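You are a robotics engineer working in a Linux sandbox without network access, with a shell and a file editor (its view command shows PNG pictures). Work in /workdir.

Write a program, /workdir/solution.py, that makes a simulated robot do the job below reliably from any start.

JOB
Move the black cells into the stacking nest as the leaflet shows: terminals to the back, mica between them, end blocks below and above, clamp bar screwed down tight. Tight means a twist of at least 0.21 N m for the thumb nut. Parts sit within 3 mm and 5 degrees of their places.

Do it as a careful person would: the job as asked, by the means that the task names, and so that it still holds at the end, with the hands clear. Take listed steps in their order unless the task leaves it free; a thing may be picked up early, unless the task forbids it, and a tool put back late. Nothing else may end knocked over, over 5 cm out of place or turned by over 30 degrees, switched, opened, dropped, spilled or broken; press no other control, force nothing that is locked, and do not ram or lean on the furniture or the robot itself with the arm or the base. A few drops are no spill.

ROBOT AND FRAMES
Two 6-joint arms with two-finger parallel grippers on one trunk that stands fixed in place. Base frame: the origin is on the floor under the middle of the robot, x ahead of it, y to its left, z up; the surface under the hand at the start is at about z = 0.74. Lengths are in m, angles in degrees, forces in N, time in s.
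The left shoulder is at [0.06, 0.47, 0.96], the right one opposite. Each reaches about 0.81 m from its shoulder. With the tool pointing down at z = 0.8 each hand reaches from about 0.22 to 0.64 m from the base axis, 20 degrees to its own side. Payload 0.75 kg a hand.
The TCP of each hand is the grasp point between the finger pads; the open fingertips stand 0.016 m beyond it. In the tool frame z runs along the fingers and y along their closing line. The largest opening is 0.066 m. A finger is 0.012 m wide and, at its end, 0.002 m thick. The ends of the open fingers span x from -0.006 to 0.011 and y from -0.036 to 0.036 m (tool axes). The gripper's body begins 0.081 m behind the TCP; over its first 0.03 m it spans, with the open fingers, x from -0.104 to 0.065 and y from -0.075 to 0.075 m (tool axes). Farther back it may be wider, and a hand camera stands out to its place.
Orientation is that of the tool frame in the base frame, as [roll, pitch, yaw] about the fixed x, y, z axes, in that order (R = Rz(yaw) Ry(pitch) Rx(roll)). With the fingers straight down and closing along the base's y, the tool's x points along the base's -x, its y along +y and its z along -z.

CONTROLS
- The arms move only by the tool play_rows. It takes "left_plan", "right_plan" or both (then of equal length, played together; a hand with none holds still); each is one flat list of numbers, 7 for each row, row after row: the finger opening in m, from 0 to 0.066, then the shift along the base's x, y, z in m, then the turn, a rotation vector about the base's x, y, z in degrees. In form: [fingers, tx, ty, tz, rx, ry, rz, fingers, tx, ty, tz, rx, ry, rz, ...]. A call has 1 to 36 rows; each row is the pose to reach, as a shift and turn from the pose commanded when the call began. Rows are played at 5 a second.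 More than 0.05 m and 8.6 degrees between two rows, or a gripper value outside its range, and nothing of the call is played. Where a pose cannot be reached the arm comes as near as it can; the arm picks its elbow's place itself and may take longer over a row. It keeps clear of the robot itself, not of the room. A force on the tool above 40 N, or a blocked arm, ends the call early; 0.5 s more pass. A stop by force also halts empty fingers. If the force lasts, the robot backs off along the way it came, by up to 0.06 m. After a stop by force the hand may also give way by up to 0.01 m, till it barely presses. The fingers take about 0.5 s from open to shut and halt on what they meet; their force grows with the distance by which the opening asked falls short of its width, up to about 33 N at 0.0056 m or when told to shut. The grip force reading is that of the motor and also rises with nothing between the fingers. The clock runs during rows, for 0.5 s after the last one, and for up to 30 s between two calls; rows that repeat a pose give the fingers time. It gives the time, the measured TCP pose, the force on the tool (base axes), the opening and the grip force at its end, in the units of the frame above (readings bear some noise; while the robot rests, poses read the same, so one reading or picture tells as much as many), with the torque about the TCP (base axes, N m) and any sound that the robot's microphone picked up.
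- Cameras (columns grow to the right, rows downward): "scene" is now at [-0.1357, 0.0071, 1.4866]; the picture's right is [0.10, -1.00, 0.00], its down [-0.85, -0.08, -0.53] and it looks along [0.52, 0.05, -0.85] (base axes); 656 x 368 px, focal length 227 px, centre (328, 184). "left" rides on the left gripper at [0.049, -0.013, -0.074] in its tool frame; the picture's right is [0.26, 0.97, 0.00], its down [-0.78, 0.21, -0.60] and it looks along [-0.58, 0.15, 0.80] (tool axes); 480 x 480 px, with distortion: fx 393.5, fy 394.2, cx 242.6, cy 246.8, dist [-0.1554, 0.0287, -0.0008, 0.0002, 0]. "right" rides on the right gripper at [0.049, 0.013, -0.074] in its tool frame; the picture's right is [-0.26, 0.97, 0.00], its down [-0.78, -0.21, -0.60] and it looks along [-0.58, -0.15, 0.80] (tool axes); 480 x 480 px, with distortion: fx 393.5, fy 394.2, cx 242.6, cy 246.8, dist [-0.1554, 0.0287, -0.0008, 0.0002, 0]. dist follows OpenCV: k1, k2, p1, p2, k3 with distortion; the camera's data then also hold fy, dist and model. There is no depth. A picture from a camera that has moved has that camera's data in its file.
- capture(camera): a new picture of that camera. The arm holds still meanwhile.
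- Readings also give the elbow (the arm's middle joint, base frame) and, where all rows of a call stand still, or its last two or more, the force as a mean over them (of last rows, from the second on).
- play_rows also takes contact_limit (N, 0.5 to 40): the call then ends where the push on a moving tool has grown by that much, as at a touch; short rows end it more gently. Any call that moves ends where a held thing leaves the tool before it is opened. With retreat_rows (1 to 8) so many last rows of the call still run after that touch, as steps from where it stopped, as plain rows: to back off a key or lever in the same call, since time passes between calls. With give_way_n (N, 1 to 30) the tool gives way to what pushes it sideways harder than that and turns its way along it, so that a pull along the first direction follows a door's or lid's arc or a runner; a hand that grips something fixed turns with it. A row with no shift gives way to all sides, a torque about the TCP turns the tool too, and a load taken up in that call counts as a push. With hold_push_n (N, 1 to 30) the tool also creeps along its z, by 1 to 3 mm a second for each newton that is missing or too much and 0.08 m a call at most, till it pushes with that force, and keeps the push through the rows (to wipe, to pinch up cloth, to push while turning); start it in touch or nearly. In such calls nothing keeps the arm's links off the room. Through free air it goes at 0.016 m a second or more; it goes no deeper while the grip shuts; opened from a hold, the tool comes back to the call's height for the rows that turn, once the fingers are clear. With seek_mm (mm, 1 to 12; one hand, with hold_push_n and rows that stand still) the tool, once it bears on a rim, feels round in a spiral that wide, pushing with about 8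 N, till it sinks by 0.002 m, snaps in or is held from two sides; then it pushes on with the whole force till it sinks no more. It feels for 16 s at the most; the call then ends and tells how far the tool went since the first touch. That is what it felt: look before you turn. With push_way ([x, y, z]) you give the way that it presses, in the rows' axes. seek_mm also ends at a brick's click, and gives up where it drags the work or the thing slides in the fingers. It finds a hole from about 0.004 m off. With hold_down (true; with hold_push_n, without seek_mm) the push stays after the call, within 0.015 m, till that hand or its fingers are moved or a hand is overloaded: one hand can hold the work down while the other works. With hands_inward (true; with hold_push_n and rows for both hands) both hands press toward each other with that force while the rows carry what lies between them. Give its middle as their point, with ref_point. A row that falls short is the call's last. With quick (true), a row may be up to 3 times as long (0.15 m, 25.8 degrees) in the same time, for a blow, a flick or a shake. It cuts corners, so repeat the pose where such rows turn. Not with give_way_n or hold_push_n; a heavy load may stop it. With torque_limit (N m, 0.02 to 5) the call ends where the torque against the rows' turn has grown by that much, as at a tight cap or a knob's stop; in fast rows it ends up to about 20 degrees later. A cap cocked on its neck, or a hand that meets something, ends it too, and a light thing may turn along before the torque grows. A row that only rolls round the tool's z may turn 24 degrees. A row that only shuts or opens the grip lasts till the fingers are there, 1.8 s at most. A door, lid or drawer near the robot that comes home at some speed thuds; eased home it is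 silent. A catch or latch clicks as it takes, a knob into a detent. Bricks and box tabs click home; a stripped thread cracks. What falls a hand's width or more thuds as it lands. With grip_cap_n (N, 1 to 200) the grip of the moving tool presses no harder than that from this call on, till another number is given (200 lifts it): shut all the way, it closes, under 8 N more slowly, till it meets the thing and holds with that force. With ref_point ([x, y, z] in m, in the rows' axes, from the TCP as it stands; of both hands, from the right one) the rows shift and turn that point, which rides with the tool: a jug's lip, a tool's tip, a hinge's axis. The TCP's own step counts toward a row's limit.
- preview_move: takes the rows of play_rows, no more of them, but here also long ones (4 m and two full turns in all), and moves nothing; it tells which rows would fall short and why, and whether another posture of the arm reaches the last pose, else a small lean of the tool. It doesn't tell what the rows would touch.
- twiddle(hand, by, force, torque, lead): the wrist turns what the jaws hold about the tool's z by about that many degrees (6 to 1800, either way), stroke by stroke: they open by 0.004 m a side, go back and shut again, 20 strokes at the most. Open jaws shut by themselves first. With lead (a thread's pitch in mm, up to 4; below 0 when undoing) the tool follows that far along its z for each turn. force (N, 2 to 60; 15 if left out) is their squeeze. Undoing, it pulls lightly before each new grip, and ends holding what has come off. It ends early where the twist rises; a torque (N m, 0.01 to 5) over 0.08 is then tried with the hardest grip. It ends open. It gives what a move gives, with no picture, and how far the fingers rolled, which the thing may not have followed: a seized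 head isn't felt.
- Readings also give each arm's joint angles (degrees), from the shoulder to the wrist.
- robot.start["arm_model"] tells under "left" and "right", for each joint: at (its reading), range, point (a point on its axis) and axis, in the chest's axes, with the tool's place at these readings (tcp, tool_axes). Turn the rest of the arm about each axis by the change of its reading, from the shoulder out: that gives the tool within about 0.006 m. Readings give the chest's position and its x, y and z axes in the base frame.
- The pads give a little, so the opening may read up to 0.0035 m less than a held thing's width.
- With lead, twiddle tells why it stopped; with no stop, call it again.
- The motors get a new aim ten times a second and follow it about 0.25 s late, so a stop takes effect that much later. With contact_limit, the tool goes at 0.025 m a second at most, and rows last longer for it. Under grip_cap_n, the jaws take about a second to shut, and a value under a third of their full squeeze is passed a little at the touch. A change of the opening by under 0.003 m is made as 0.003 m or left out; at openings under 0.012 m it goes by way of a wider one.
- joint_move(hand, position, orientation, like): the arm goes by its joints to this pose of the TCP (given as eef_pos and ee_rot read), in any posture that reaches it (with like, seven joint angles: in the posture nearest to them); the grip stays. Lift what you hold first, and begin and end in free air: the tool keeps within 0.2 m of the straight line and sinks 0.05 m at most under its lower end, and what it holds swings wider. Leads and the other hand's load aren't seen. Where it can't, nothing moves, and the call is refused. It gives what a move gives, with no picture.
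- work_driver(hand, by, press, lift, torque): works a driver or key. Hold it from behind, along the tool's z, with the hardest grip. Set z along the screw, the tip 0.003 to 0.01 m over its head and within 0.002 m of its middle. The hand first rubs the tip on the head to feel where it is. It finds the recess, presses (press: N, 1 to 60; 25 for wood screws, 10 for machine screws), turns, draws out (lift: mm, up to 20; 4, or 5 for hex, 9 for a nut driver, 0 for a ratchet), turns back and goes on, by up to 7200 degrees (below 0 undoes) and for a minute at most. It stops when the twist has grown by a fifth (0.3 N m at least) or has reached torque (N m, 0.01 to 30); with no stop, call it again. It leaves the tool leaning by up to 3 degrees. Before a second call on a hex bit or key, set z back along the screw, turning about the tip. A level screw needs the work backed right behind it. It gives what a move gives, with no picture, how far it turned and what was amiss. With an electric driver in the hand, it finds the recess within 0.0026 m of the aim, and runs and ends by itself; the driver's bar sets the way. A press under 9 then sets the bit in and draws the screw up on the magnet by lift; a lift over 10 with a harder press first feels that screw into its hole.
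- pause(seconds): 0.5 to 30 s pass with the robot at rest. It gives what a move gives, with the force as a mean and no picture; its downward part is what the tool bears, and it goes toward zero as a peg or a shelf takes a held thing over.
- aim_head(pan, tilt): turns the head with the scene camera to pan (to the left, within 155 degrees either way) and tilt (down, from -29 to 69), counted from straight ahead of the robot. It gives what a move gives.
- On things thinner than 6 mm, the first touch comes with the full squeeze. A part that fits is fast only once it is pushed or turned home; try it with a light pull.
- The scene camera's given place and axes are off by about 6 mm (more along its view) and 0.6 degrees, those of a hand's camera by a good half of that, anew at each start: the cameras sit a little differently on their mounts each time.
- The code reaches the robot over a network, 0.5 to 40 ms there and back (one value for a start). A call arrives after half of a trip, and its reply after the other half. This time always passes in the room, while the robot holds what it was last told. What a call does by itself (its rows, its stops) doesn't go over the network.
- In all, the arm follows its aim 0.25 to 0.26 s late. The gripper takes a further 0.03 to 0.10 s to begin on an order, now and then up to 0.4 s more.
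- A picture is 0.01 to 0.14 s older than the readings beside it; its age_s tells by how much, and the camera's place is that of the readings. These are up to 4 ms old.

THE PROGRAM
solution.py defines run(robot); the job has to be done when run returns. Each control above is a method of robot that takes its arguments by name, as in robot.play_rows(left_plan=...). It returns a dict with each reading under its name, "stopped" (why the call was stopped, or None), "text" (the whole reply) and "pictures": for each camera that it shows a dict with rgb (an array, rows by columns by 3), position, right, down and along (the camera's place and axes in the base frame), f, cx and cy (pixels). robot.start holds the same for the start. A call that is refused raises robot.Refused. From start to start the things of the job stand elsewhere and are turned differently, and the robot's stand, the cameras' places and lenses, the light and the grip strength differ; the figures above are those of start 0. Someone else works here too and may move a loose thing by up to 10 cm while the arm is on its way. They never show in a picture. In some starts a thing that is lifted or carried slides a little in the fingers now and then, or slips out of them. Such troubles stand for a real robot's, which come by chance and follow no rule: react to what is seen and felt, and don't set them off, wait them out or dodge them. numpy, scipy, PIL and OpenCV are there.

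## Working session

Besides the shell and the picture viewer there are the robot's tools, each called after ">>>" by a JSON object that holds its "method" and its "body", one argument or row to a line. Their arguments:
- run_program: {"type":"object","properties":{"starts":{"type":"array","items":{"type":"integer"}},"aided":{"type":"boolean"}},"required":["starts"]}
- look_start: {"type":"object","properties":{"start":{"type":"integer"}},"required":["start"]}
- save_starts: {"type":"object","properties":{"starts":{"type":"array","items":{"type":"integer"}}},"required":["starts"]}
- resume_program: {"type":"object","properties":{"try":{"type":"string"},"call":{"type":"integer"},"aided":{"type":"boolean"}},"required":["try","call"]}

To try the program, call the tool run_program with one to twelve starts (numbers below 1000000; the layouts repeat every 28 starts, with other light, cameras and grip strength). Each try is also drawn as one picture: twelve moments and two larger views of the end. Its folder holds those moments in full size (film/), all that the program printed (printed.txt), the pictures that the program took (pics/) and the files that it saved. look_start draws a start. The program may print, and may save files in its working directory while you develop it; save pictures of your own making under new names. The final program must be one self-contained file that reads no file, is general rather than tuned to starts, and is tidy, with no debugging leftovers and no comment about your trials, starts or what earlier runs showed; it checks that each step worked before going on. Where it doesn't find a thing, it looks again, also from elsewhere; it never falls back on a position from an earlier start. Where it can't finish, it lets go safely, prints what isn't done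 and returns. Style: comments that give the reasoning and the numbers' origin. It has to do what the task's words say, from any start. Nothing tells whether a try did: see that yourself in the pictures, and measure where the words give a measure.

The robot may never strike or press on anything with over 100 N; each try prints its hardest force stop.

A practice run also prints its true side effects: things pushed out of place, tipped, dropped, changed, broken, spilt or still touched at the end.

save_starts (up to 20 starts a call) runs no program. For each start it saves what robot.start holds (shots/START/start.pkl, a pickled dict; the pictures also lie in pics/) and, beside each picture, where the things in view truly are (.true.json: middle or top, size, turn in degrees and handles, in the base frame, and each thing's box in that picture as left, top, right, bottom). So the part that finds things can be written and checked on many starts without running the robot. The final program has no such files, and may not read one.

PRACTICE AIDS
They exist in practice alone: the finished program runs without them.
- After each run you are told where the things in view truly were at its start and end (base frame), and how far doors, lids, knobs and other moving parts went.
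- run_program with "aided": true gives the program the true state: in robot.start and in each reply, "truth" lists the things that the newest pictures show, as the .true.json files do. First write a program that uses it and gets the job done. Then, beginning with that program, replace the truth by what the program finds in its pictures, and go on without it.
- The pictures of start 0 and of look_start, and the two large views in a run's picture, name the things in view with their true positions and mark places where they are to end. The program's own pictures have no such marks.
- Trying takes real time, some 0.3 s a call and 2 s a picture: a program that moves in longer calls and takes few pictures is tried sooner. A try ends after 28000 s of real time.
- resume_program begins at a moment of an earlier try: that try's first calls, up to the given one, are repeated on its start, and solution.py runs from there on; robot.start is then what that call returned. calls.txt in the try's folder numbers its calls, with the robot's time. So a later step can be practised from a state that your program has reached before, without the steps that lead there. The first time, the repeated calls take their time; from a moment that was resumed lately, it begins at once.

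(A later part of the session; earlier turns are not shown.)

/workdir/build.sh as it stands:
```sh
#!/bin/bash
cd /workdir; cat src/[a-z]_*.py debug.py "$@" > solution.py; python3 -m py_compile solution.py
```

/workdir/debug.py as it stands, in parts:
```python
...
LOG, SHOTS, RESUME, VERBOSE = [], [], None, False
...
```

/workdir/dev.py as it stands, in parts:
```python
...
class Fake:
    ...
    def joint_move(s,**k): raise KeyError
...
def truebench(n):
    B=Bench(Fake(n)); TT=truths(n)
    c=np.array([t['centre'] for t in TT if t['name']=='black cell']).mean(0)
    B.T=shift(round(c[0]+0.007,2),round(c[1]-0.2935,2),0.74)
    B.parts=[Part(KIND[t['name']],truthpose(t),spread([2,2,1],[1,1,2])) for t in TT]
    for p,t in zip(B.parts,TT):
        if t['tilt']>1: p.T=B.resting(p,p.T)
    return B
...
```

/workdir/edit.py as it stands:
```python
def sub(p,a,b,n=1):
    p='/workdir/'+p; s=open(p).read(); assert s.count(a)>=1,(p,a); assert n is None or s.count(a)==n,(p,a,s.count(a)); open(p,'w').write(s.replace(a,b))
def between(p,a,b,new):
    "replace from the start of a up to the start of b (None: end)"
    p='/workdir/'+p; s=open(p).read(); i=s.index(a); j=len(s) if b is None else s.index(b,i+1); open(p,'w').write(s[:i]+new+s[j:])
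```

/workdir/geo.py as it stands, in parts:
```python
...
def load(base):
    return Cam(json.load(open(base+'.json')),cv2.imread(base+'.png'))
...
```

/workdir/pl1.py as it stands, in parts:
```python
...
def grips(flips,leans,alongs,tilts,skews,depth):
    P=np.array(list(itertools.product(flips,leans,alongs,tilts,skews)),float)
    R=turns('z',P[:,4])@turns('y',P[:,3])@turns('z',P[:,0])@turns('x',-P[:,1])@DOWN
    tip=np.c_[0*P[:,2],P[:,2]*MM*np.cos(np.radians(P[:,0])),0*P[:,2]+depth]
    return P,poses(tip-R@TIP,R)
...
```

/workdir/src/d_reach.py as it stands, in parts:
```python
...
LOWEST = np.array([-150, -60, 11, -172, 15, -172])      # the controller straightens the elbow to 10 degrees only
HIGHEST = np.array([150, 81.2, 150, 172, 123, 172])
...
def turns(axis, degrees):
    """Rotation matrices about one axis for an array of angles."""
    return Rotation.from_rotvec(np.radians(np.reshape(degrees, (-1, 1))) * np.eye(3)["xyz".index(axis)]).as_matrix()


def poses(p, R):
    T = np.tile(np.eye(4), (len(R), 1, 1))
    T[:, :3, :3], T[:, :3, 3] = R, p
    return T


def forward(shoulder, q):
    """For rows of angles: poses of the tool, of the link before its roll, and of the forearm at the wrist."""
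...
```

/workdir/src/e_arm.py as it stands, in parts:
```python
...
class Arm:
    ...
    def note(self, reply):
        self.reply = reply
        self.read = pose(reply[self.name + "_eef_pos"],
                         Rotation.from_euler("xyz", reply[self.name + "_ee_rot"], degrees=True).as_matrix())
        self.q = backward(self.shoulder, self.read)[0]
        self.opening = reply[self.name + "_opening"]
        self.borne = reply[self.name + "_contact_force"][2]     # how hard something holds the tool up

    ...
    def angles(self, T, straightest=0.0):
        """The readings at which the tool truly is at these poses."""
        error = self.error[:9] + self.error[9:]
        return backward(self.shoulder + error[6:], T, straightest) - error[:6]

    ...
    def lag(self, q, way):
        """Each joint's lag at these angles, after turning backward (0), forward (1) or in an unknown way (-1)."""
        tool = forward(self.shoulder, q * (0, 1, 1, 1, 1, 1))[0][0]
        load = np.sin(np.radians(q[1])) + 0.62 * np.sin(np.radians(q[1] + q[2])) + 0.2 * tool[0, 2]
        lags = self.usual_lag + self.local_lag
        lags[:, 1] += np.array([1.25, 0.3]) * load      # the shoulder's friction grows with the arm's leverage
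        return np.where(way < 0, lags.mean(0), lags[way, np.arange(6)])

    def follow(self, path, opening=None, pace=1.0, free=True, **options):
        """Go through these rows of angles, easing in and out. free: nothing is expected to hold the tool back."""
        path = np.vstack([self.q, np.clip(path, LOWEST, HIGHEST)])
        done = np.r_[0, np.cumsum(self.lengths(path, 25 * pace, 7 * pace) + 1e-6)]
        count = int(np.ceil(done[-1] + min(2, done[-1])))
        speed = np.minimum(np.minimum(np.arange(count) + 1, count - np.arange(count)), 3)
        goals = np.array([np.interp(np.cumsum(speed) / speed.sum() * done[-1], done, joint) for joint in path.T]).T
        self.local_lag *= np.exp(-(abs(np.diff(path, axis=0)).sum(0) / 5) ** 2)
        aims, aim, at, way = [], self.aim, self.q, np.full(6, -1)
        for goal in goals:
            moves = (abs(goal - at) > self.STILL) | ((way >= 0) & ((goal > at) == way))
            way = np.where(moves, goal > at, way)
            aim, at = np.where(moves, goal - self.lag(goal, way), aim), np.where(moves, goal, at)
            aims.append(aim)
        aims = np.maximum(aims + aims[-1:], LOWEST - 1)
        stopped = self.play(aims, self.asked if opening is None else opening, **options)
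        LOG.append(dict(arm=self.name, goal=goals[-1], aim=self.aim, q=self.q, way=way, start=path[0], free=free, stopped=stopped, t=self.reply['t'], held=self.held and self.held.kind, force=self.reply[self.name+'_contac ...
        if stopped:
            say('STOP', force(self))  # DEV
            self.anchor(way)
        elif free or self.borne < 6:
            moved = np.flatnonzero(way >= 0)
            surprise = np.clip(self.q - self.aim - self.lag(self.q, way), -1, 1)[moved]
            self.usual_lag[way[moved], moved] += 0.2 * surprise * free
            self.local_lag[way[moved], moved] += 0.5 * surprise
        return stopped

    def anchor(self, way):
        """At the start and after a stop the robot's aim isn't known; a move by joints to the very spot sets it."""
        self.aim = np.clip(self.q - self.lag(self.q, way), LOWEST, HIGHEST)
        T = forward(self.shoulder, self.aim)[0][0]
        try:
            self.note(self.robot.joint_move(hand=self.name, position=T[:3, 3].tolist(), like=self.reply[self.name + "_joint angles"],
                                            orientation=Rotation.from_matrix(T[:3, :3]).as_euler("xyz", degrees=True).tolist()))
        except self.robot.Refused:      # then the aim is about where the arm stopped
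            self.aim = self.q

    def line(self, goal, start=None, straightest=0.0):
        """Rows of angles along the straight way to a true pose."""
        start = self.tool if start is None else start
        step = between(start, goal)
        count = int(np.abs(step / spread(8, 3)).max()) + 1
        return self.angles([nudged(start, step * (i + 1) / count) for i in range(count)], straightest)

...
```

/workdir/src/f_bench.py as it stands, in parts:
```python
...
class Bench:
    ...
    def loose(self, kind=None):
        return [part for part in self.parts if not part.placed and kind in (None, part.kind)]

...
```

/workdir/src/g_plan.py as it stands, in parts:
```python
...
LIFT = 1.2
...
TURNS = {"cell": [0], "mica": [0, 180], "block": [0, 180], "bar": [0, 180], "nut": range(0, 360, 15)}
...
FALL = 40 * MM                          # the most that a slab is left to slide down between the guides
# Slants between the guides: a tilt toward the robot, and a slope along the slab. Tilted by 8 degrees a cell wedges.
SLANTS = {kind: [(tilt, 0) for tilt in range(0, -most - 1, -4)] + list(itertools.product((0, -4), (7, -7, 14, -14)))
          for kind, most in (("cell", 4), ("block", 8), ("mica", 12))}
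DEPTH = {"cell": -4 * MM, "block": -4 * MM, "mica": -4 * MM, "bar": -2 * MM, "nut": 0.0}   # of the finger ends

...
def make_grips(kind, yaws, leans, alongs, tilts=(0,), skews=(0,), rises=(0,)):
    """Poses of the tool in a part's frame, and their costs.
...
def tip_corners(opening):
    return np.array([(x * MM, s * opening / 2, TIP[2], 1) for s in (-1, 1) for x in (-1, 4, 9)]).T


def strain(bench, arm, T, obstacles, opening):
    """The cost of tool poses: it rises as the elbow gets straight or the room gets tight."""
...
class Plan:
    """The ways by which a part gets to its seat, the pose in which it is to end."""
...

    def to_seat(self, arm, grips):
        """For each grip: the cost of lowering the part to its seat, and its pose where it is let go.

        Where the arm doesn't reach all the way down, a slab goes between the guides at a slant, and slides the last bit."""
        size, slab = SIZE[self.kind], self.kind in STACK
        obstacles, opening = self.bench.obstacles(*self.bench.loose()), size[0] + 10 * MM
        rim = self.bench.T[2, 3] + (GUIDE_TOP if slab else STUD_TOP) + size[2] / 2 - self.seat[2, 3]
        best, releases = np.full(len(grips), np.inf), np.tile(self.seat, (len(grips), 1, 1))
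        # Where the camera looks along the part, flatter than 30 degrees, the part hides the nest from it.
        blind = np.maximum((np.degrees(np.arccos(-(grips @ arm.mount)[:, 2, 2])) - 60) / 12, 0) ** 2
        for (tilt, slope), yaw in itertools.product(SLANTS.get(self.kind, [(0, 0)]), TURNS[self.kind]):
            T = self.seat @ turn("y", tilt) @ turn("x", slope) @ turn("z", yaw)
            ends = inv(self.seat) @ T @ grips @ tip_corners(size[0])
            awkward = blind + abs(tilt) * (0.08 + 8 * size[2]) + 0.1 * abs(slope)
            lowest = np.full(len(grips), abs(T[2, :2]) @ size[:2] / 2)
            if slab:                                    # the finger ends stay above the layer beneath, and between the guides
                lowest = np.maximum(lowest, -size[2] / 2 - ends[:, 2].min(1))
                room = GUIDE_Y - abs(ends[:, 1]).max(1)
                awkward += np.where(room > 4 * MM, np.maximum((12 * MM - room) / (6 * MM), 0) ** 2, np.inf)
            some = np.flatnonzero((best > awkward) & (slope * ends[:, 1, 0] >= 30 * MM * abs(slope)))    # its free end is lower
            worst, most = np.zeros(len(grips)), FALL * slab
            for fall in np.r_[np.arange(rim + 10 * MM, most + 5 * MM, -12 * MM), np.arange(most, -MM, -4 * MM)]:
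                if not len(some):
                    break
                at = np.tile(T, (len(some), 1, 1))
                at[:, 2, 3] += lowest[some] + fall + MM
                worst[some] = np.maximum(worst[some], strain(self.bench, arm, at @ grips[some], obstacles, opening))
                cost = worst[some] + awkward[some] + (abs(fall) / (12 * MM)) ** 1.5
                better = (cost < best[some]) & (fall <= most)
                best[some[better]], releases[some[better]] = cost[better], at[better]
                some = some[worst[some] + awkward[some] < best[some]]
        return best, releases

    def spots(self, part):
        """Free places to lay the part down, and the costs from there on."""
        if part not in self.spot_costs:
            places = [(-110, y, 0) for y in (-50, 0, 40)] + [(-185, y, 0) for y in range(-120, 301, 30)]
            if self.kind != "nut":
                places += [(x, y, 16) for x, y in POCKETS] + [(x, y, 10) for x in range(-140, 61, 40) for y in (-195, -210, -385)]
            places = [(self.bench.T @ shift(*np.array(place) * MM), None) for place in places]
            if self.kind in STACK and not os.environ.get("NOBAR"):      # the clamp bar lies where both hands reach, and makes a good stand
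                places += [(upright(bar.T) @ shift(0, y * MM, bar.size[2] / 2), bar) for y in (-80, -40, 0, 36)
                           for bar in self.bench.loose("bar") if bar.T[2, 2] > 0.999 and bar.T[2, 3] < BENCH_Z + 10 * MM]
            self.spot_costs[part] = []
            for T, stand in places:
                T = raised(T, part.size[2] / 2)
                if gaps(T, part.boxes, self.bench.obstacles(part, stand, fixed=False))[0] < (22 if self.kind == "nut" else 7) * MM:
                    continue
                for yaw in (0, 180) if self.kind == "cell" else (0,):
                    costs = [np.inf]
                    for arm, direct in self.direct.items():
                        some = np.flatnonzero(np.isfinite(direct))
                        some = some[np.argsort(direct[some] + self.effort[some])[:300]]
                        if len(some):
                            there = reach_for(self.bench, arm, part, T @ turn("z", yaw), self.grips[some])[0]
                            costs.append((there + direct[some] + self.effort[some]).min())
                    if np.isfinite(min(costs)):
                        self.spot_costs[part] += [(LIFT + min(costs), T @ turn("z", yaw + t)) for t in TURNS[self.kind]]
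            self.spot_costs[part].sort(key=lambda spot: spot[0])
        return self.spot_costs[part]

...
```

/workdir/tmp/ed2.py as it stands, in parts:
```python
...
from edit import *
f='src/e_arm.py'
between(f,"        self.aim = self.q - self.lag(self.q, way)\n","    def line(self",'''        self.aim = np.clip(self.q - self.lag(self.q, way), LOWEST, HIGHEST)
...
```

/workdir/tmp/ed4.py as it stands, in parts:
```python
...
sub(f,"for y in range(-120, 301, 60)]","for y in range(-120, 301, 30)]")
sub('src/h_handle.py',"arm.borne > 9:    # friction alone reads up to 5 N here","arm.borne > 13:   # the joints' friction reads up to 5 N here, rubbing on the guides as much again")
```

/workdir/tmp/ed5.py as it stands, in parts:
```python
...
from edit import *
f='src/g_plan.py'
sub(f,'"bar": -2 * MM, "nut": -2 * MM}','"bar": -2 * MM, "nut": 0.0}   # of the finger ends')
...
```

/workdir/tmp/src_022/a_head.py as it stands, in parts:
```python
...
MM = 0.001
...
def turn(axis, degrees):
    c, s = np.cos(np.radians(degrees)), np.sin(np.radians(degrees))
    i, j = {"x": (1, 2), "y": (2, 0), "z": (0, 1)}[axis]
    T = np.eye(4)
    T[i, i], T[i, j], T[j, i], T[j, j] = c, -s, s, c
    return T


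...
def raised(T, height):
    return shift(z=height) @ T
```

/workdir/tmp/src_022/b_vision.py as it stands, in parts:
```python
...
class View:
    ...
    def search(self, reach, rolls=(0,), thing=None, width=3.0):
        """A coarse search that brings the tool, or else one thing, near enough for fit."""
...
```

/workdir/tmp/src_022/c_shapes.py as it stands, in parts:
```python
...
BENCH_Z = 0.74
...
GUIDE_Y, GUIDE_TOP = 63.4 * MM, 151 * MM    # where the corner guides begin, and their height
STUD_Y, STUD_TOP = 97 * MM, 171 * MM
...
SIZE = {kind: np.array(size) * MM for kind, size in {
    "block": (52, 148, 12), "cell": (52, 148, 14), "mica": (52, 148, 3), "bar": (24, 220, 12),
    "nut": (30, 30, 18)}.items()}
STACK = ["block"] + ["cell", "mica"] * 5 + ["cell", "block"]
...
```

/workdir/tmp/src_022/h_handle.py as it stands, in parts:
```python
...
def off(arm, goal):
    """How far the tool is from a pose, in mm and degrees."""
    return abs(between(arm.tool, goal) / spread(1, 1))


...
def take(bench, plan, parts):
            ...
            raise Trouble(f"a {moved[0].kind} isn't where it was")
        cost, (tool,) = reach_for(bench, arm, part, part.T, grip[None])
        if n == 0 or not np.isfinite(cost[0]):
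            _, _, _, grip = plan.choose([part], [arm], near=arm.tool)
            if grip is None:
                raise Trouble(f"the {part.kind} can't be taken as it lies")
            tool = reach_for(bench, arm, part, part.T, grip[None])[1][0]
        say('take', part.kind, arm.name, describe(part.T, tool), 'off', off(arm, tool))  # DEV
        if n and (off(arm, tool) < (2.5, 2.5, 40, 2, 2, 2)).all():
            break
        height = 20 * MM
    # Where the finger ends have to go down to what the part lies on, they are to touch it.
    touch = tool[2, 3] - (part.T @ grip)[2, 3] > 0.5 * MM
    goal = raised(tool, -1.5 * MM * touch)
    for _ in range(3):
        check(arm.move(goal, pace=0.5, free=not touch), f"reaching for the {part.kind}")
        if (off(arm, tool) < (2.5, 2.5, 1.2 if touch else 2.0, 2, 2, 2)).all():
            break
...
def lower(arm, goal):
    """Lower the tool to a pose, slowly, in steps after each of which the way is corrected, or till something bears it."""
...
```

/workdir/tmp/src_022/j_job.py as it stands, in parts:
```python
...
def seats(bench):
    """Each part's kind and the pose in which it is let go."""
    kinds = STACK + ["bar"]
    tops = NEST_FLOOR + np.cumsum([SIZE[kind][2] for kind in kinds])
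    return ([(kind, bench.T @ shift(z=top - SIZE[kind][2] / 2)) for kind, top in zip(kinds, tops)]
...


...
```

```bash
cd /workdir && cat > e1.py <<'EOF'
from edit import sub, between
between('src/g_plan.py', '    def to_seat(self, arm, grips):', '    def spots(self, part):', '''    def to_seat(self, arm, grips):
        """For each grip: the cost of lowering the part to its seat, and its pose where it is let go.

        Where the arm doesn't reach all the way down, a slab goes between the guides at a slant: tilted toward the
        robot, or with its free end lower. It slides down the last bit."""
        best, releases = np.full(len(grips), np.inf), np.tile(self.seat, (len(grips), 1, 1))
        step = 4 if len(grips) > 1 else 2
        slants = [(-tilt, slope) for tilt in range(0, MOST_TILT.get(self.kind, -1) + 1, step) for slope in range(-16, 17, step)
                  if tilt + abs(slope) and (tilt <= 4 or not slope)]
        for group in ([(0, 0)], slants):
            ways = np.array([(*slant, yaw) for slant in group for yaw in TURNS[self.kind]], float).reshape(-1, 3)
            n, way = np.divmod(np.arange(len(grips) * len(ways)), max(len(ways), 1))
            cost, at = self.lowering(arm, grips[n], *ways[way].T, best[n])
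            for k in np.argsort(cost)[:np.isfinite(cost).sum()][::-1]:
                best[n[k]], releases[n[k]] = cost[k], at[k]
        return best, releases

    def lowering(self, arm, grips, tilt, slope, yaw, bound):
        """The cost, where it is under the bound, and the part's last pose, for rows of a grip and the part's angles."""
        size, slab = SIZE[self.kind], self.kind in STACK
        obstacles, opening = self.bench.obstacles(*self.bench.loose()), size[0] + 10 * MM
        T = poses(0, turns("y", tilt) @ turns("x", slope) @ turns("z", yaw))
        ends = T @ grips @ tip_corners(size[0])
        # Where the camera looks along the part, flatter than 30 degrees, the part hides the nest from it.
        awkward = (np.maximum((np.degrees(np.arccos(-(grips @ arm.mount)[:, 2, 2])) - 60) / 12, 0) ** 2
                   + abs(tilt) * (0.08 + 8 * size[2]) + 0.1 * abs(slope))
        T[:, 2, 3] = abs(T[:, 2, :2]) @ size[:2] / 2
        if slab:                                        # the finger ends stay above the layer beneath, and between the guides
            T[:, 2, 3] = np.maximum(T[:, 2, 3], -size[2] / 2 - ends[:, 2].min(1))
            room = GUIDE_Y - abs(ends[:, 1]).max(1)
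            awkward += np.where(room > 4 * MM, np.maximum((12 * MM - room) / (6 * MM), 0) ** 2, np.inf)
        some = np.flatnonzero((awkward < bound) & (slope * ends[:, 1, 0] >= 30 * MM * abs(slope)))
        best, worst, falls = np.full(len(T), np.inf), np.zeros(len(T)), np.zeros(len(T))
        T, most = self.seat @ T, FALL * slab
        entry = self.bench.T[2, 3] + (GUIDE_TOP if slab else STUD_TOP) + size[2] / 2 + 10 * MM - self.seat[2, 3]
        for fall in np.r_[np.arange(entry, most + 5 * MM, -12 * MM), np.arange(most, -MM, -4 * MM)]:
            if not len(some):
                break
            worst[some] = np.maximum(worst[some], strain(self.bench, arm, raised(T[some], fall + MM) @ grips[some], obstacles, opening))
            cost = worst[some] + awkward[some] + (abs(fall) / (12 * MM)) ** 1.5
            better = (cost < np.minimum(best, bound)[some]) & (fall <= most)
            best[some[better]], falls[some[better]] = cost[better], fall
            some = some[worst[some] + awkward[some] < np.minimum(best, bound)[some]]
        T[:, 2, 3] += falls + MM
        return best, T

''')
between('src/g_plan.py', '# Slants between the guides', 'DEPTH = {', '''MOST_TILT = {"cell": 4, "block": 8, "mica": 12}         # between the guides; a cell that is tilted by 9 degrees wedges there
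''')
sub('src/d_reach.py', '''    return Rotation.from_rotvec(np.radians(np.reshape(degrees, (-1, 1))) * np.eye(3)["xyz".index(axis)]).as_matrix()''',
'''    c, s = np.cos(np.radians(np.ravel(degrees))), np.sin(np.radians(np.ravel(degrees)))
    i, j = {"x": (1, 2), "y": (2, 0), "z": (0, 1)}[axis]
    R = np.tile(np.eye(3), (len(c), 1, 1))
    R[:, i, i], R[:, i, j], R[:, j, i], R[:, j, j] = c, -s, s, c
    return R''')
EOF
python3 e1.py && cat > ex25.py <<'EOF'
from dev import *
B=truebench(1)
for k,arm in ((0,1),(1,0),(3,0)):
    kind,seat=seats(B)[k]; t0=time.time(); P=Plan(B,kind,seat); arm=B.arms[arm]; print(kind,arm.name,'plan',round(time.time()-t0,1))
    als=np.arange(39,58,3); print('   ',*[f'{a:18d}' for a in als])
    t0=time.time()
    for lean in range(21,49,3):
        row=[]
        for a in als:
            G=make_grips(kind,[0],[lean],[-a])[0]; c,r=P.to_seat(arm,G); r=r[0]
            row.append(f'{c[0]:5.1f} d{(r[2,3]-seat[2,3])*1000:2.0f} t{abs(np.degrees(np.arcsin(r[2,0]))):1.0f} s{abs(np.degrees(np.arcsin(r[2,1]))):2.0f}  ' if np.isfinite(c[0]) else ' '*8+'-'+' '*9)
        print(lean,*row)
    print(round((time.time()-t0)/70,2))
EOF
python3 ex25.py
```

```text
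block right plan 0.5
                    39                 42                 45                 48                 51                 54                 57
21         -                  -                  -                  -                  -                  -                  -         
24         -                  -                  -                  -                  -                  -                  -         
27         -                  -                  -                  -                  -                  -                  -         
30         -                  -                  -                  -                  -                  -                  -         
33         -                  -                  -                  -                  -            6.2 d39 t4 s16     6.8 d35 t4 s16  
36         -                  -                  -                  -                  -            6.9 d38 t4 s12     8.3 d46 t2 s16  
39         -                  -                  -                  -                  -            8.0 d37 t4 s 8    10.2 d52 t2 s14  
42         -                  -                  -                  -            6.4 d18 t8 s 0     7.1 d18 t8 s 0           -         
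45         -                  -                  -                  -                  -            9.6 d30 t8 s 0           -         
48         -                  -                  -                  -                  -           13.2 d46 t8 s 0           -         
0.0
cell left plan 0.2
                    39                 42                 45                 48                 51                 54                 57
21         -                  -                  -                  -                  -                  -                  -         
24         -                  -                  -                  -                  -                  -                  -         
27         -                  -                  -                  -                  -                  -                  -         
30         -                  -                  -                  -                  -                  -                  -         
33         -                  -                  -                  -                  -            4.8 d23 t4 s16           -         
36         -                  -            5.8 d39 t0 s14     5.9 d41 t0 s16     6.1 d41 t0 s16     5.7 d29 t4 s14     6.6 d35 t4 s16  
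39         -            6.7 d38 t0 s10     7.4 d44 t0 s12     6.9 d40 t0 s12     7.2 d43 t0 s14     6.8 d32 t4 s10     8.0 d40 t2 s14  
42         -            7.7 d37 t0 s 6     8.6 d43 t0 s 8     8.0 d39 t0 s 8     9.0 d46 t0 s10     7.8 d31 t4 s 6    10.4 d48 t2 s14  
45         -            8.4 d32 t0 s 2     9.3 d38 t0 s 4     8.7 d34 t0 s 4     9.8 d41 t0 s 6     9.0 d29 t4 s 2    12.6 d53 t2 s12  
48         -           11.4 d42 t0 s 0    10.7 d38 t0 s 0    11.7 d44 t0 s 2    11.3 d40 t0 s 2    11.1 d35 t4 s 0           -         
0.01
cell left plan 0.2
                    39                 42                 45                 48                 51                 54                 57
21         -                  -                  -                  -                  -                  -                  -         
24         -                  -                  -                  -                  -                  -                  -         
27         -                  -                  -                  -                  -                  -                  -         
30         -                  -                  -                  -                  -                  -                  -         
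33         -                  -                  -                  -                  -            4.8 d23 t4 s16           -         
36         -                  -            3.8 d23 t0 s14     3.9 d25 t0 s16     4.0 d21 t0 s16     4.7 d22 t2 s16     5.6 d23 t4 s16  
39         -            4.3 d22 t0 s10     4.9 d28 t0 s12     4.5 d24 t0 s12     4.8 d27 t0 s14     5.2 d21 t2 s12     6.0 d24 t2 s14  
42         -            4.9 d17 t0 s 6     5.4 d23 t0 s 8     5.2 d19 t0 s 8     5.7 d26 t0 s10     5.8 d15 t4 s 6     7.5 d31 t0 s14  
45         -            5.8 d16 t0 s 2     6.4 d22 t0 s 4     6.1 d18 t0 s 4     6.6 d19 t2 s 4     6.7 d13 t4 s 2     9.3 d36 t0 s12  
48         -            7.6 d22 t0 s 0     7.2 d18 t0 s 0     8.4 d28 t0 s 2     7.8 d19 t2 s 0     8.3 d19 t4 s 0    12.0 d48 t0 s12  
0.01
```

```bash
cd /workdir && sed -i 's/MOST_TILT = {"cell": 4, "block": 8, "mica": 12}/MOST_TILT = {"cell": 4, "block": 14, "mica": 14}/' src/g_plan.py && export OMP_NUM_THREADS=1 OPENBLAS_NUM_THREADS=1 && (NOBAR=1 timeout 560 python3 pl4.py 0 2 3 4 5 6 7 8 9 10 11 12 13 14 > tmp/plA.txt & NOBAR=1 timeout 560 python3 pl4.py 15 16 18 19 20 21 22 23 24 25 26 27 1 > tmp/plB.txt; wait); cat tmp/plA.txt tmp/plB.txt | python3 -c "
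import sys,re
for l in sys.stdin:
    head,rest=l.split(' t ',1); items=rest.split(' ',1)[1].strip().split(' | ')
    print(head,'t',rest.split()[0],' | '.join(i for i in items if 'NO' in i or float((re.search(r'\[([\d.]+)\]',i) or [0,9])[1])>3.2))
"
```

```text
== 0 [0.48, 0.05] legs 19 t 59 B[3.4] rL-0a-0 >-185,-120,12 lL21a-42 room6 c0.6 drop10 slope-4 | M[3.6] rL-0a-0 >-185,-120,7 lL-0a30 c0.8 drop4 tilt2 slope2
== 2 [0.48, 0.05] legs 19 t 62 M[3.4] rL-0a-0 >-185,-90,7 lL21a42 drop5
== 3 [0.48, 0.05] legs 19 t 58 M[3.9] rL-5a-60 room7 >-185,90,2 lL-3a-30 c1.0 drop6 slope-4 | B[5.6] rL-40a0k-27 room5
== 4 [0.48, 0.05] legs 19 t 60 M[3.5] rL-0a-18 >-185,30,2 lL-3a30 c1.0 drop6 slope4
== 5 [0.48, 0.05] legs 19 t 64 M[3.4] rL-0a-0 >-185,-60,2 lL-3a30 c1.0 drop6 slope4
== 6 [0.48, 0.1] legs 20 t 34 
== 7 [0.43, 0.1] legs 20 t 39 
== 8 [0.48, 0.05] legs 16 t 59 B[5.1] lL21a36 c4.1 drop35 tilt4 slope16 | M[5.0] rL36a48 c3.1 drop10 tilt14 | B[5.3] rL-45a-30k-20 room4 c0.6 drop9 slope-6
== 9 [0.48, 0.15] legs 22 t 36 
== 10 [0.48, -0.15] legs 22 t 31 
== 11 [0.43, 0.1] legs 21 t 40 
== 15 [0.48, 0.05] legs 19 t 60 B[3.3] rL30a-15 >-185,120,6 lL12a-36 c1.2 drop11 slope-8 | M[4.0] rL15a-60 >-185,120,2 lL15a-30 c0.5 tilt4 | B[7.8] rL-40a-15t-5k-27 room5
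== 16 [0.43, 0.1] legs 20 t 38 
== 18 [0.48, 0.05] legs 16 t 55 B[5.3] lL21a36 c4.1 drop35 tilt4 slope16 | M[5.0] rL36a48 c3.1 drop10 tilt14 | B[4.1] rL-40a0k-20
== 19 [0.43, 0.1] legs 21 t 35 
== 20 [0.43, 0.1] legs 21 t 39 B[5.2] rL-40a0k-27 room7
== 21 [0.48, 0.05] legs 18 t 60 M[3.9] rL15a30 >-185,90,2 lL-3a30 c1.0 drop6 slope4
== 22 [0.48, 0.05] legs 17 t 58 B[5.1] lL21a36 c4.1 drop35 tilt4 slope16 | M[4.9] rL36a-48 c3.1 drop13 tilt-14
== 23 [0.43, -0.1] legs 22 t 51 
== 24 [0.53, -0.0] legs 17 t 111 B[6.3] rL36a-48 c4.3 drop11 tilt-12 | C[6.4] lL35a-45 c5.7 drop41 slope-16 | M[4.8] rL36a-48 c3.1 drop13 tilt-14 | C[4.8] lL35a-45 c3.8 drop25 slope-16 | C[5.0] lL-30a0 c4.9 drop31 tilt4
```

```bash
cd /workdir && cat > e1.py <<'EOF'
from edit import sub, between
sub('src/g_plan.py', '''            if self.kind in STACK and not os.environ.get("NOBAR"):      # the clamp bar lies where both hands reach, and makes a good stand''',
 '''            if self.kind in STACK:      # the clamp bar lies where both hands reach; it makes a stand, though a narrow one''')
sub('src/g_plan.py', '''                        self.spot_costs[part] += [(LIFT + min(costs), T @ turn("z", yaw + t)) for t in TURNS[self.kind]]''',
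 '''                        cost = LIFT + min(costs) + (stand is not None)
                        self.spot_costs[part] += [(cost, T @ turn("z", yaw + t)) for t in TURNS[self.kind]]''')
sub('src/h_handle.py', '''        if n and (off(arm, tool) < (2.5, 2.5, 40, 2, 2, 2)).all():
            break''', '''        if n and (off(arm, tool) < (1.2 + 0.2 * n, 2.5, 40, 2, 2, 2)).all():
            break''')
sub('src/e_arm.py', '''        LOG.append(''', '''        if not stopped and abs(self.q - goals[-1]).max() > 12:
            stopped = "it fell short"
        LOG.append(''')
between('src/e_arm.py', '    def anchor(self, way):', '    def line(self', '''    def anchor(self, way):
        """At the start and after a stop the robot's aim isn't known; a move by joints to the very spot sets it.

        High over the bench that move also turns the wrist back, should the robot have flipped it."""
        self.aim = np.clip(self.q - self.lag(self.q, way), LOWEST, HIGHEST)
        T = forward(self.shoulder, self.aim)[0][0]
        like = self.reply[self.name + "_joint angles"]
        if T[2, 3] > BENCH_Z + 0.22:
            like = like[:4] + self.aim[3:].tolist()
        try:
            self.note(self.robot.joint_move(hand=self.name, position=T[:3, 3].tolist(), like=like,
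                                            orientation=Rotation.from_matrix(T[:3, :3]).as_euler("xyz", degrees=True).tolist()))
        except self.robot.Refused:      # then the aim is about where the arm stopped
            self.aim = self.q

''')
EOF
python3 e1.py && python3 - <<'EOF'
import pickle
s=pickle.load(open('/workdir/shots/0/start.pkl','rb')); print(type(s['left_joint angles']))
import glob,numpy as np
for f in sorted(glob.glob('/workdir/runs/022*/log.pkl')):
    L=pickle.load(open(f,'rb'))[0]
    d=np.array([abs(e['q']-e['goal']).max() for e in L if not e['stopped']]); print(f,np.sort(d)[-6:].round(1))
EOF
sed -i 's/like = self.reply\[self.name + "_joint angles"\]/like = list(self.reply[self.name + "_joint angles"])/' src/e_arm.py; sed -i 's/> 2300/> 2600/' debug.py; ./build.sh
```

```text
<class 'list'>
/workdir/runs/022_start28/log.pkl [1.7 1.8 1.9 2.2 2.7 2.8]
/workdir/runs/022_start29/log.pkl [1.2 1.3 1.4 1.4 1.5 1.6]
/workdir/runs/022_start38/log.pkl [2.3 2.4 2.5 2.6 2.8 3.3]
/workdir/runs/022_start40/log.pkl [2.4 2.4 3.  3.4 3.5 3.6]
/workdir/runs/022_start43/log.pkl [2.2 2.4 2.5 3.  3.1 3.9]
/workdir/runs/022_start45/log.pkl [3.  3.5 3.6 4.3 4.5 6.3]
/workdir/runs/022_start51/log.pkl [ 48.3  50.   50.3  65.  142.5 177.2]
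/workdir/runs/022_start54/log.pkl [1.8 1.9 2.2 2.3 2.3 3.3]
```

```bash
cd /workdir && cat > stop6.py <<'EOF'

def STOP(B): return sum(p.placed for p in B.parts) >= 6 or max(a.reply['t'] for a in B.arms) > 900
EOF
./build.sh stop6.py
```

```text
(no output)
```

>>> {"method": "run_program", "body": {
  "starts": [29,45]
}}

```text
start 29: the program ran to its end; ended at 964 s after 422 calls; force stops 0; side effects: none; picture: runs/026_start29/film.png
truly, at the start (base frame, m): end block middle [0.377, -0.215, 0.756], turned -94.0 degrees; black cell middle [0.435, 0.207, 0.763], turned -90.0 degrees; mica strip middle [0.382, -0.388, 0.751], turned -87.0 degrees; black cell middle [0.521, 0.207, 0.763], turned 90.0 degrees; mica strip middle [0.478, -0.215, 0.751], turned -92.0 degrees; black cell middle [0.615, 0.207, 0.763], turned -90.0 degrees; mica strip middle [0.465, -0.385, 0.751], turned -98.0 degrees; black cell middle [0.435, 0.38, 0.763], turned -90.0 degrees; mica strip middle [0.559, -0.217, 0.751], turned -88.0 degrees; black cell middle [0.525, 0.38, 0.763], turned -90.0 degrees; mica strip middle [0.593, -0.387, 0.751], turned -98.0 degrees; black cell middle [0.611, 0.38, 0.763], turned 90.0 degrees; end block middle [0.637, -0.216, 0.756], turned -90.0 degrees; clamp bar middle [0.423, 0.0, 0.746], turned -90.0 degrees; thumb nut middle [0.367, -0.039, 0.749], turned 15.0 degrees; thumb nut middle [0.355, 0.158, 0.749], turned 130.0 degrees
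truly, at the end (base frame, m): end block middle [0.53, 0.0, 0.768], turned -90.0 degrees; black cell middle [0.532, 0.0, 0.798], turned -90.0 degrees; mica strip middle [0.382, -0.388, 0.751], turned -87.0 degrees; black cell middle [0.521, 0.207, 0.763], turned 90.0 degrees; mica strip middle [0.53, -0.001, 0.789], turned -90.0 degrees; black cell middle [0.615, 0.207, 0.763], turned -90.0 degrees; mica strip middle [0.465, -0.385, 0.751], turned -98.0 degrees; black cell middle [0.531, 0.0, 0.781], turned -90.0 degrees; mica strip middle [0.53, 0.0, 0.806], turned -90.0 degrees; black cell middle [0.532, 0.0, 0.815], turned -90.0 degrees; mica strip middle [0.593, -0.387, 0.751], turned -98.0 degrees; black cell middle [0.611, 0.38, 0.763], turned 90.0 degrees; end block middle [0.637, -0.216, 0.756], turned -90.0 degrees; clamp bar middle [0.423, 0.0, 0.746], turned -90.0 degrees; thumb nut middle [0.367, -0.039, 0.749], turned 15.0 degrees; thumb nut middle [0.355, 0.158, 0.749], turned 130.0 degrees
 F[-3.1, -1.8, 14.0] T[-1.4, -0.82, -0.44] 
    release [-0.0, 0.9, 95.7, -0.2, -12.7, 0.5] F[-3.1, -1.8, 14.0] T[-1.4, -0.82, -0.44]  room [4.9] [ 40.5  66.3  33.9  11.2  59.  -53.3]
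  look112 c396 right fix 379/435 d=[-0.2  0.3 -0.7  0.1  0.   0.1] | 45/46 d=[ 0.3  0.1  0.1  0.   0.  -0.2]
    rests [0.3, 0.1, 66.6, 0.0, 0.0, -0.2] 0.88
CHECKPOINT 5 call 397 t=847.7,887.4 cpu=374
  look113 c400 left fix 288/322 d=[ 0.8 -0.4  0.9  0.  -0.2  0.1] | 153/179 d=[-0.1 -2.2 -1.4 -0.1 -0.4  0.5]
    take cell left lean39.0 tilt0.0 yaw0.0 x2.0 al-48.0 d-4.0 off [ 3.3  1.6 33.2  0.   1.7  0. ]
  look114 c404 left fix 235/264 d=[-0.3 -0.2 -0.1 -0.   0.1 -0. ] | 139/182 d=[ 0.2 -0.2 -0.3 -0.7  0.4 -0.1]
    take cell left lean39.0 tilt0.0 yaw0.0 x2.0 al-48.0 d-4.0 off [ 1.3  1.8 20.7  0.5  0.1  0.2]
    at grip [-0.1 -0.8  0.   0.1 -0.1 -0.1] touch False F[-3.8, -0.4, 1.2] T[0.0, 0.06, -0.01] 
    opening 0.0555 32.8
  look115 c408 left fix 259/279 d=[ 0.6  0.2 -0.   0.  -0.1  0. ] | 143/218 d=[-0.6 -1.4  0.1 -0.3  0.7  0. ]
    held lean39.8 tilt0.2 yaw-0.2 x1.3 al-48.3 d-3.9 at [-7.2, 378.8, 52.8, 0.3, 0.0, 0.8] 0.0555
    to seat [4.7] [0.0, 0.0, 96.4, -16.0, 0.0, 0.0]
  look116 c410 left fix 0/0 d=[0. 0. 0. 0. 0. 0.] | 142/150 d=[ 1.2 -0.6 -2.3 -0.2  0.1 -0.1]
    held lean40.0 tilt0.3 yaw-0.4 x1.7 al-50.7 d-4.7 at [-1.9, 1.1, 198.9, -15.9, -0.5, -0.3] 0.0555
  look117 c414 left fix 0/0 d=[0. 0. 0. 0. 0. 0.] | 144/156 d=[ 0.1  0.  -0.1  0.  -0.1  0. ]
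    held lean39.9 tilt0.3 yaw-0.3 x1.7 al-50.8 d-4.8 at [-0.4, 1.0, 176.8, -15.8, 0.7, -0.1] 0.0555
      lower [-0.4 -0.6 -1.   0.1 -0.1 -0.3] F[0.6, -0.9, -1.1] T[-0.06, 0.07, -0.06] 
  look118 c416 left fix 24/26 d=[-0.8  0.8 -0.1  0.2  0.2 -0.3] | 149/172 d=[-0.2 -0.  -0.3  0.   0.4 -0. ]
    held lean40.3 tilt0.3 yaw-0.3 x1.7 al-50.9 d-4.8 at [-0.2, -0.5, 122.8, -15.4, 0.2, -0.5] 0.0555
    entered [15.2 14. ] [-0.2 -0.5 -0.6  0.6  0.2 -0.5]
      lower [-1.5  0.8 -1.4  0.2  0.2 -0.3] F[-0.1, 0.3, -1.0] T[-0.06, 0.03, -0.06] 
    release [-1.4, 1.0, 95.5, -15.4, 0.2, -0.3] F[-0.1, 0.3, -1.0] T[-0.06, 0.03, -0.06]  room [2.5] [-35.1  77.   24.6 -57.5  57.5  82. ]
  look119 c420 left fix 373/399 d=[-0.  -0.1 -0.6  0.1 -0.1  0.1] | 63/78 d=[-0.6 -0.2  0.8  0.8 -0.3  0.1]
    rests [-0.6, -0.2, 75.8, 0.8, -0.3, 0.1] 0.76
CHECKPOINT 6 call 421 t=957.4,913.5 cpu=408
Not done: the nuts aren't both tight. A cell isn't in place. A mica isn't in place. A block isn't in place. A bar isn't in place. A nut isn't in place.

start 45: the program ran to its end; ended at 3319 s after 1265 calls; force stops 1, the hardest at 40 N; side effects: none; picture: runs/026_start45/film.png
truly, at the start (base frame, m): end block middle [0.376, -0.217, 0.756], turned -80.0 degrees; black cell middle [0.435, 0.207, 0.763], turned -90.0 degrees; mica strip middle [0.39, -0.385, 0.751], turned -89.0 degrees; black cell middle [0.521, 0.207, 0.763], turned 90.0 degrees; mica strip middle [0.478, -0.211, 0.751], turned -85.0 degrees; black cell middle [0.615, 0.207, 0.763], turned -90.0 degrees; mica strip middle [0.476, -0.389, 0.751], turned -90.0 degrees; black cell middle [0.435, 0.38, 0.763], turned -90.0 degrees; mica strip middle [0.56, -0.21, 0.751], turned -90.0 degrees; black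 cell middle [0.525, 0.38, 0.763], turned -90.0 degrees; mica strip middle [0.567, -0.379, 0.751], turned -88.0 degrees; black cell middle [0.611, 0.38, 0.763], turned 90.0 degrees; end block middle [0.637, -0.208, 0.756], turned -93.0 degrees; clamp bar middle [0.4, -0.006, 0.746], turned -86.0 degrees; thumb nut middle [0.64, -0.076, 0.749], turned 153.0 degrees; thumb nut middle [0.355, 0.178, 0.749], turned 72.0 degrees
truly, at the end (base frame, m): end block middle [0.53, 0.001, 0.768], turned -90.0 degrees; black cell middle [0.435, 0.207, 0.763], turned -90.0 degrees; mica strip middle [0.39, -0.385, 0.751], turned -89.0 degrees; black cell middle [0.521, 0.207, 0.763], turned 90.0 degrees; mica strip middle [0.478, -0.211, 0.751], turned -85.0 degrees; black cell middle [0.615, 0.207, 0.763], turned -90.0 degrees; mica strip middle [0.476, -0.389, 0.751], turned -90.0 degrees; black cell middle [0.435, 0.38, 0.763], turned -90.0 degrees; mica strip middle [0.56, -0.21, 0.751], turned -90.0 degrees; black cell middle [0.525, 0.38, 0.763], turned -90.0 degrees; mica strip middle [0.567, -0.379, 0.751], turned -88.0 degrees; black cell middle [0.611, 0.38, 0.763], turned 90.0 degrees; end block middle [0.399, 0.029, 0.758], turned 94.0 degrees; clamp bar middle [0.4, -0.006, 0.746], turned -86.0 degrees; thumb nut middle [0.344, -0.063, 0.749], turned 40.0 degrees; thumb nut middle [0.355, 0.178, 0.749], turned 72.0 degrees
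226.  516.] 0 0.52
      candidate block [164. 471.] 90 0.47
      candidate block [ 320. -573.] 85 0.44
        fit 0 0 [300.0, -561.4, 177.7, -66.1, -13.2, 85.0]
      candidate block [ 32. -66.] 5 0.41
        fit 6 41 [25.4, -63.2, 163.7, -61.7, 0.0, 4.5]
      candidate block [-181.  579.] 105 0.37
  look465 c1225 scene fix 0/0 d=[-0.  -0.3 -3.8 -0.  -0.   0. ]
  look466 c1227 left fix 80/98 d=[ 0.3  0.9 -0.9  0.2 -0.1 -0. ] | 141/162 d=[ 1.8 -3.3 -0.   0.4  1.9  1.8]
  look467 c1229 left fix 64/88 d=[ 0.8 -0.1 -0.8  0.  -0.1  0.3] | 120/122 d=[ 4.  -2.7 -0.2  0.5  1.5  1.3]
  look468 c1231 left fix 234/271 d=[-0.2 -0.6  1.1 -0.1  0.1 -0.1] | 128/136 d=[ 5.4 -1.8 -0.1 -0.1  1.1  0.2]
  look469 c1233 left fix 466/560 d=[-0.4  0.3  0.  -0.1  0.1  0. ] | 16/21 d=[ 6.6 -1.8  0.2  0.1  0.2 -0. ]
  look470 c1236 right fix 458/542 d=[-0.4  0.   0.4 -0.1  0.1 -0.1] | 21/21 d=[ 6.6  0.   0.1  0.   0.1 -0. ]
  look471 c1238 right fix 116/129 d=[ 0.5 -0.2  0.4 -0.  -0.2  0.1] | 98/98 d=[ 5.7 -1.1 -0.3  0.2  1.   0.8]
  look472 c1240 right fix 128/159 d=[-0.2 -0.1  0.3  0.  -0.1 -0.1] | 101/101 d=[ 6.2  0.3 -0.4  0.1  1.4 -0.4]
  look473 c1243 left fix 315/336 d=[-0.4 -0.2  1.3  0.1  0.1  0. ]
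      candidate block [224. 204.] 95 0.49
      candidate block [209. -96.] 5 0.44
      candidate block [182. 156.] 5 0.39
      candidate block [ 314. -210.] 55 0.37
      candidate block [332.  54.] 5 0.33
      candidate block [ 332. -171.] 175 0.32
      candidate block [215. 201.] 95 0.5
      candidate block [ 305. -195.] 60 0.42
      candidate block [176. 150.] 5 0.42
        fit 42 59 [174.7, 148.3, 42.1, -0.2, -50.9, 5.9]
      candidate block [194. -81.] 5 0.38
        fit 34 42 [194.7, -72.9, 45.9, -0.9, -53.5, 6.2]
  look474 c1246 right fix 137/138 d=[ 0.1 -0.1 -0.1  0.1  0.2  0.1] | 31/42 d=[ 5.   0.5  0.2  0.  -0.  -0.2]
  look475 c1249 left fix 101/119 d=[-0.1  1.  -1.1  0.2  0.  -0.1]
  look476 c1251 left fix 147/163 d=[ 0.3  0.3  0.  -0.1 -0.1 -0. ]
  look477 c1253 left fix 515/653 d=[-0.9 -0.6  0.1 -0.1  0.1 -0. ]
  look478 c1256 right fix 318/367 d=[-0.4  0.2 -0.3 -0.2 -0.1 -0. ]
  look479 c1258 right fix 135/182 d=[ 0.4  0.1  0.2  0.1 -0.1  0. ]
  look480 c1260 right fix 190/264 d=[-0.2 -0.3  0.  -0.  -0.1 -0.1]
  look481 c1262 right fix 496/585 d=[-0.2 -0.  -1.3 -0.1  0.1  0. ]
Trouble: not found: bar
Not done: the nuts aren't both tight. A cell isn't in place. A mica isn't in place. A block isn't in place. A bar isn't in place. A nut isn't in place.
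```

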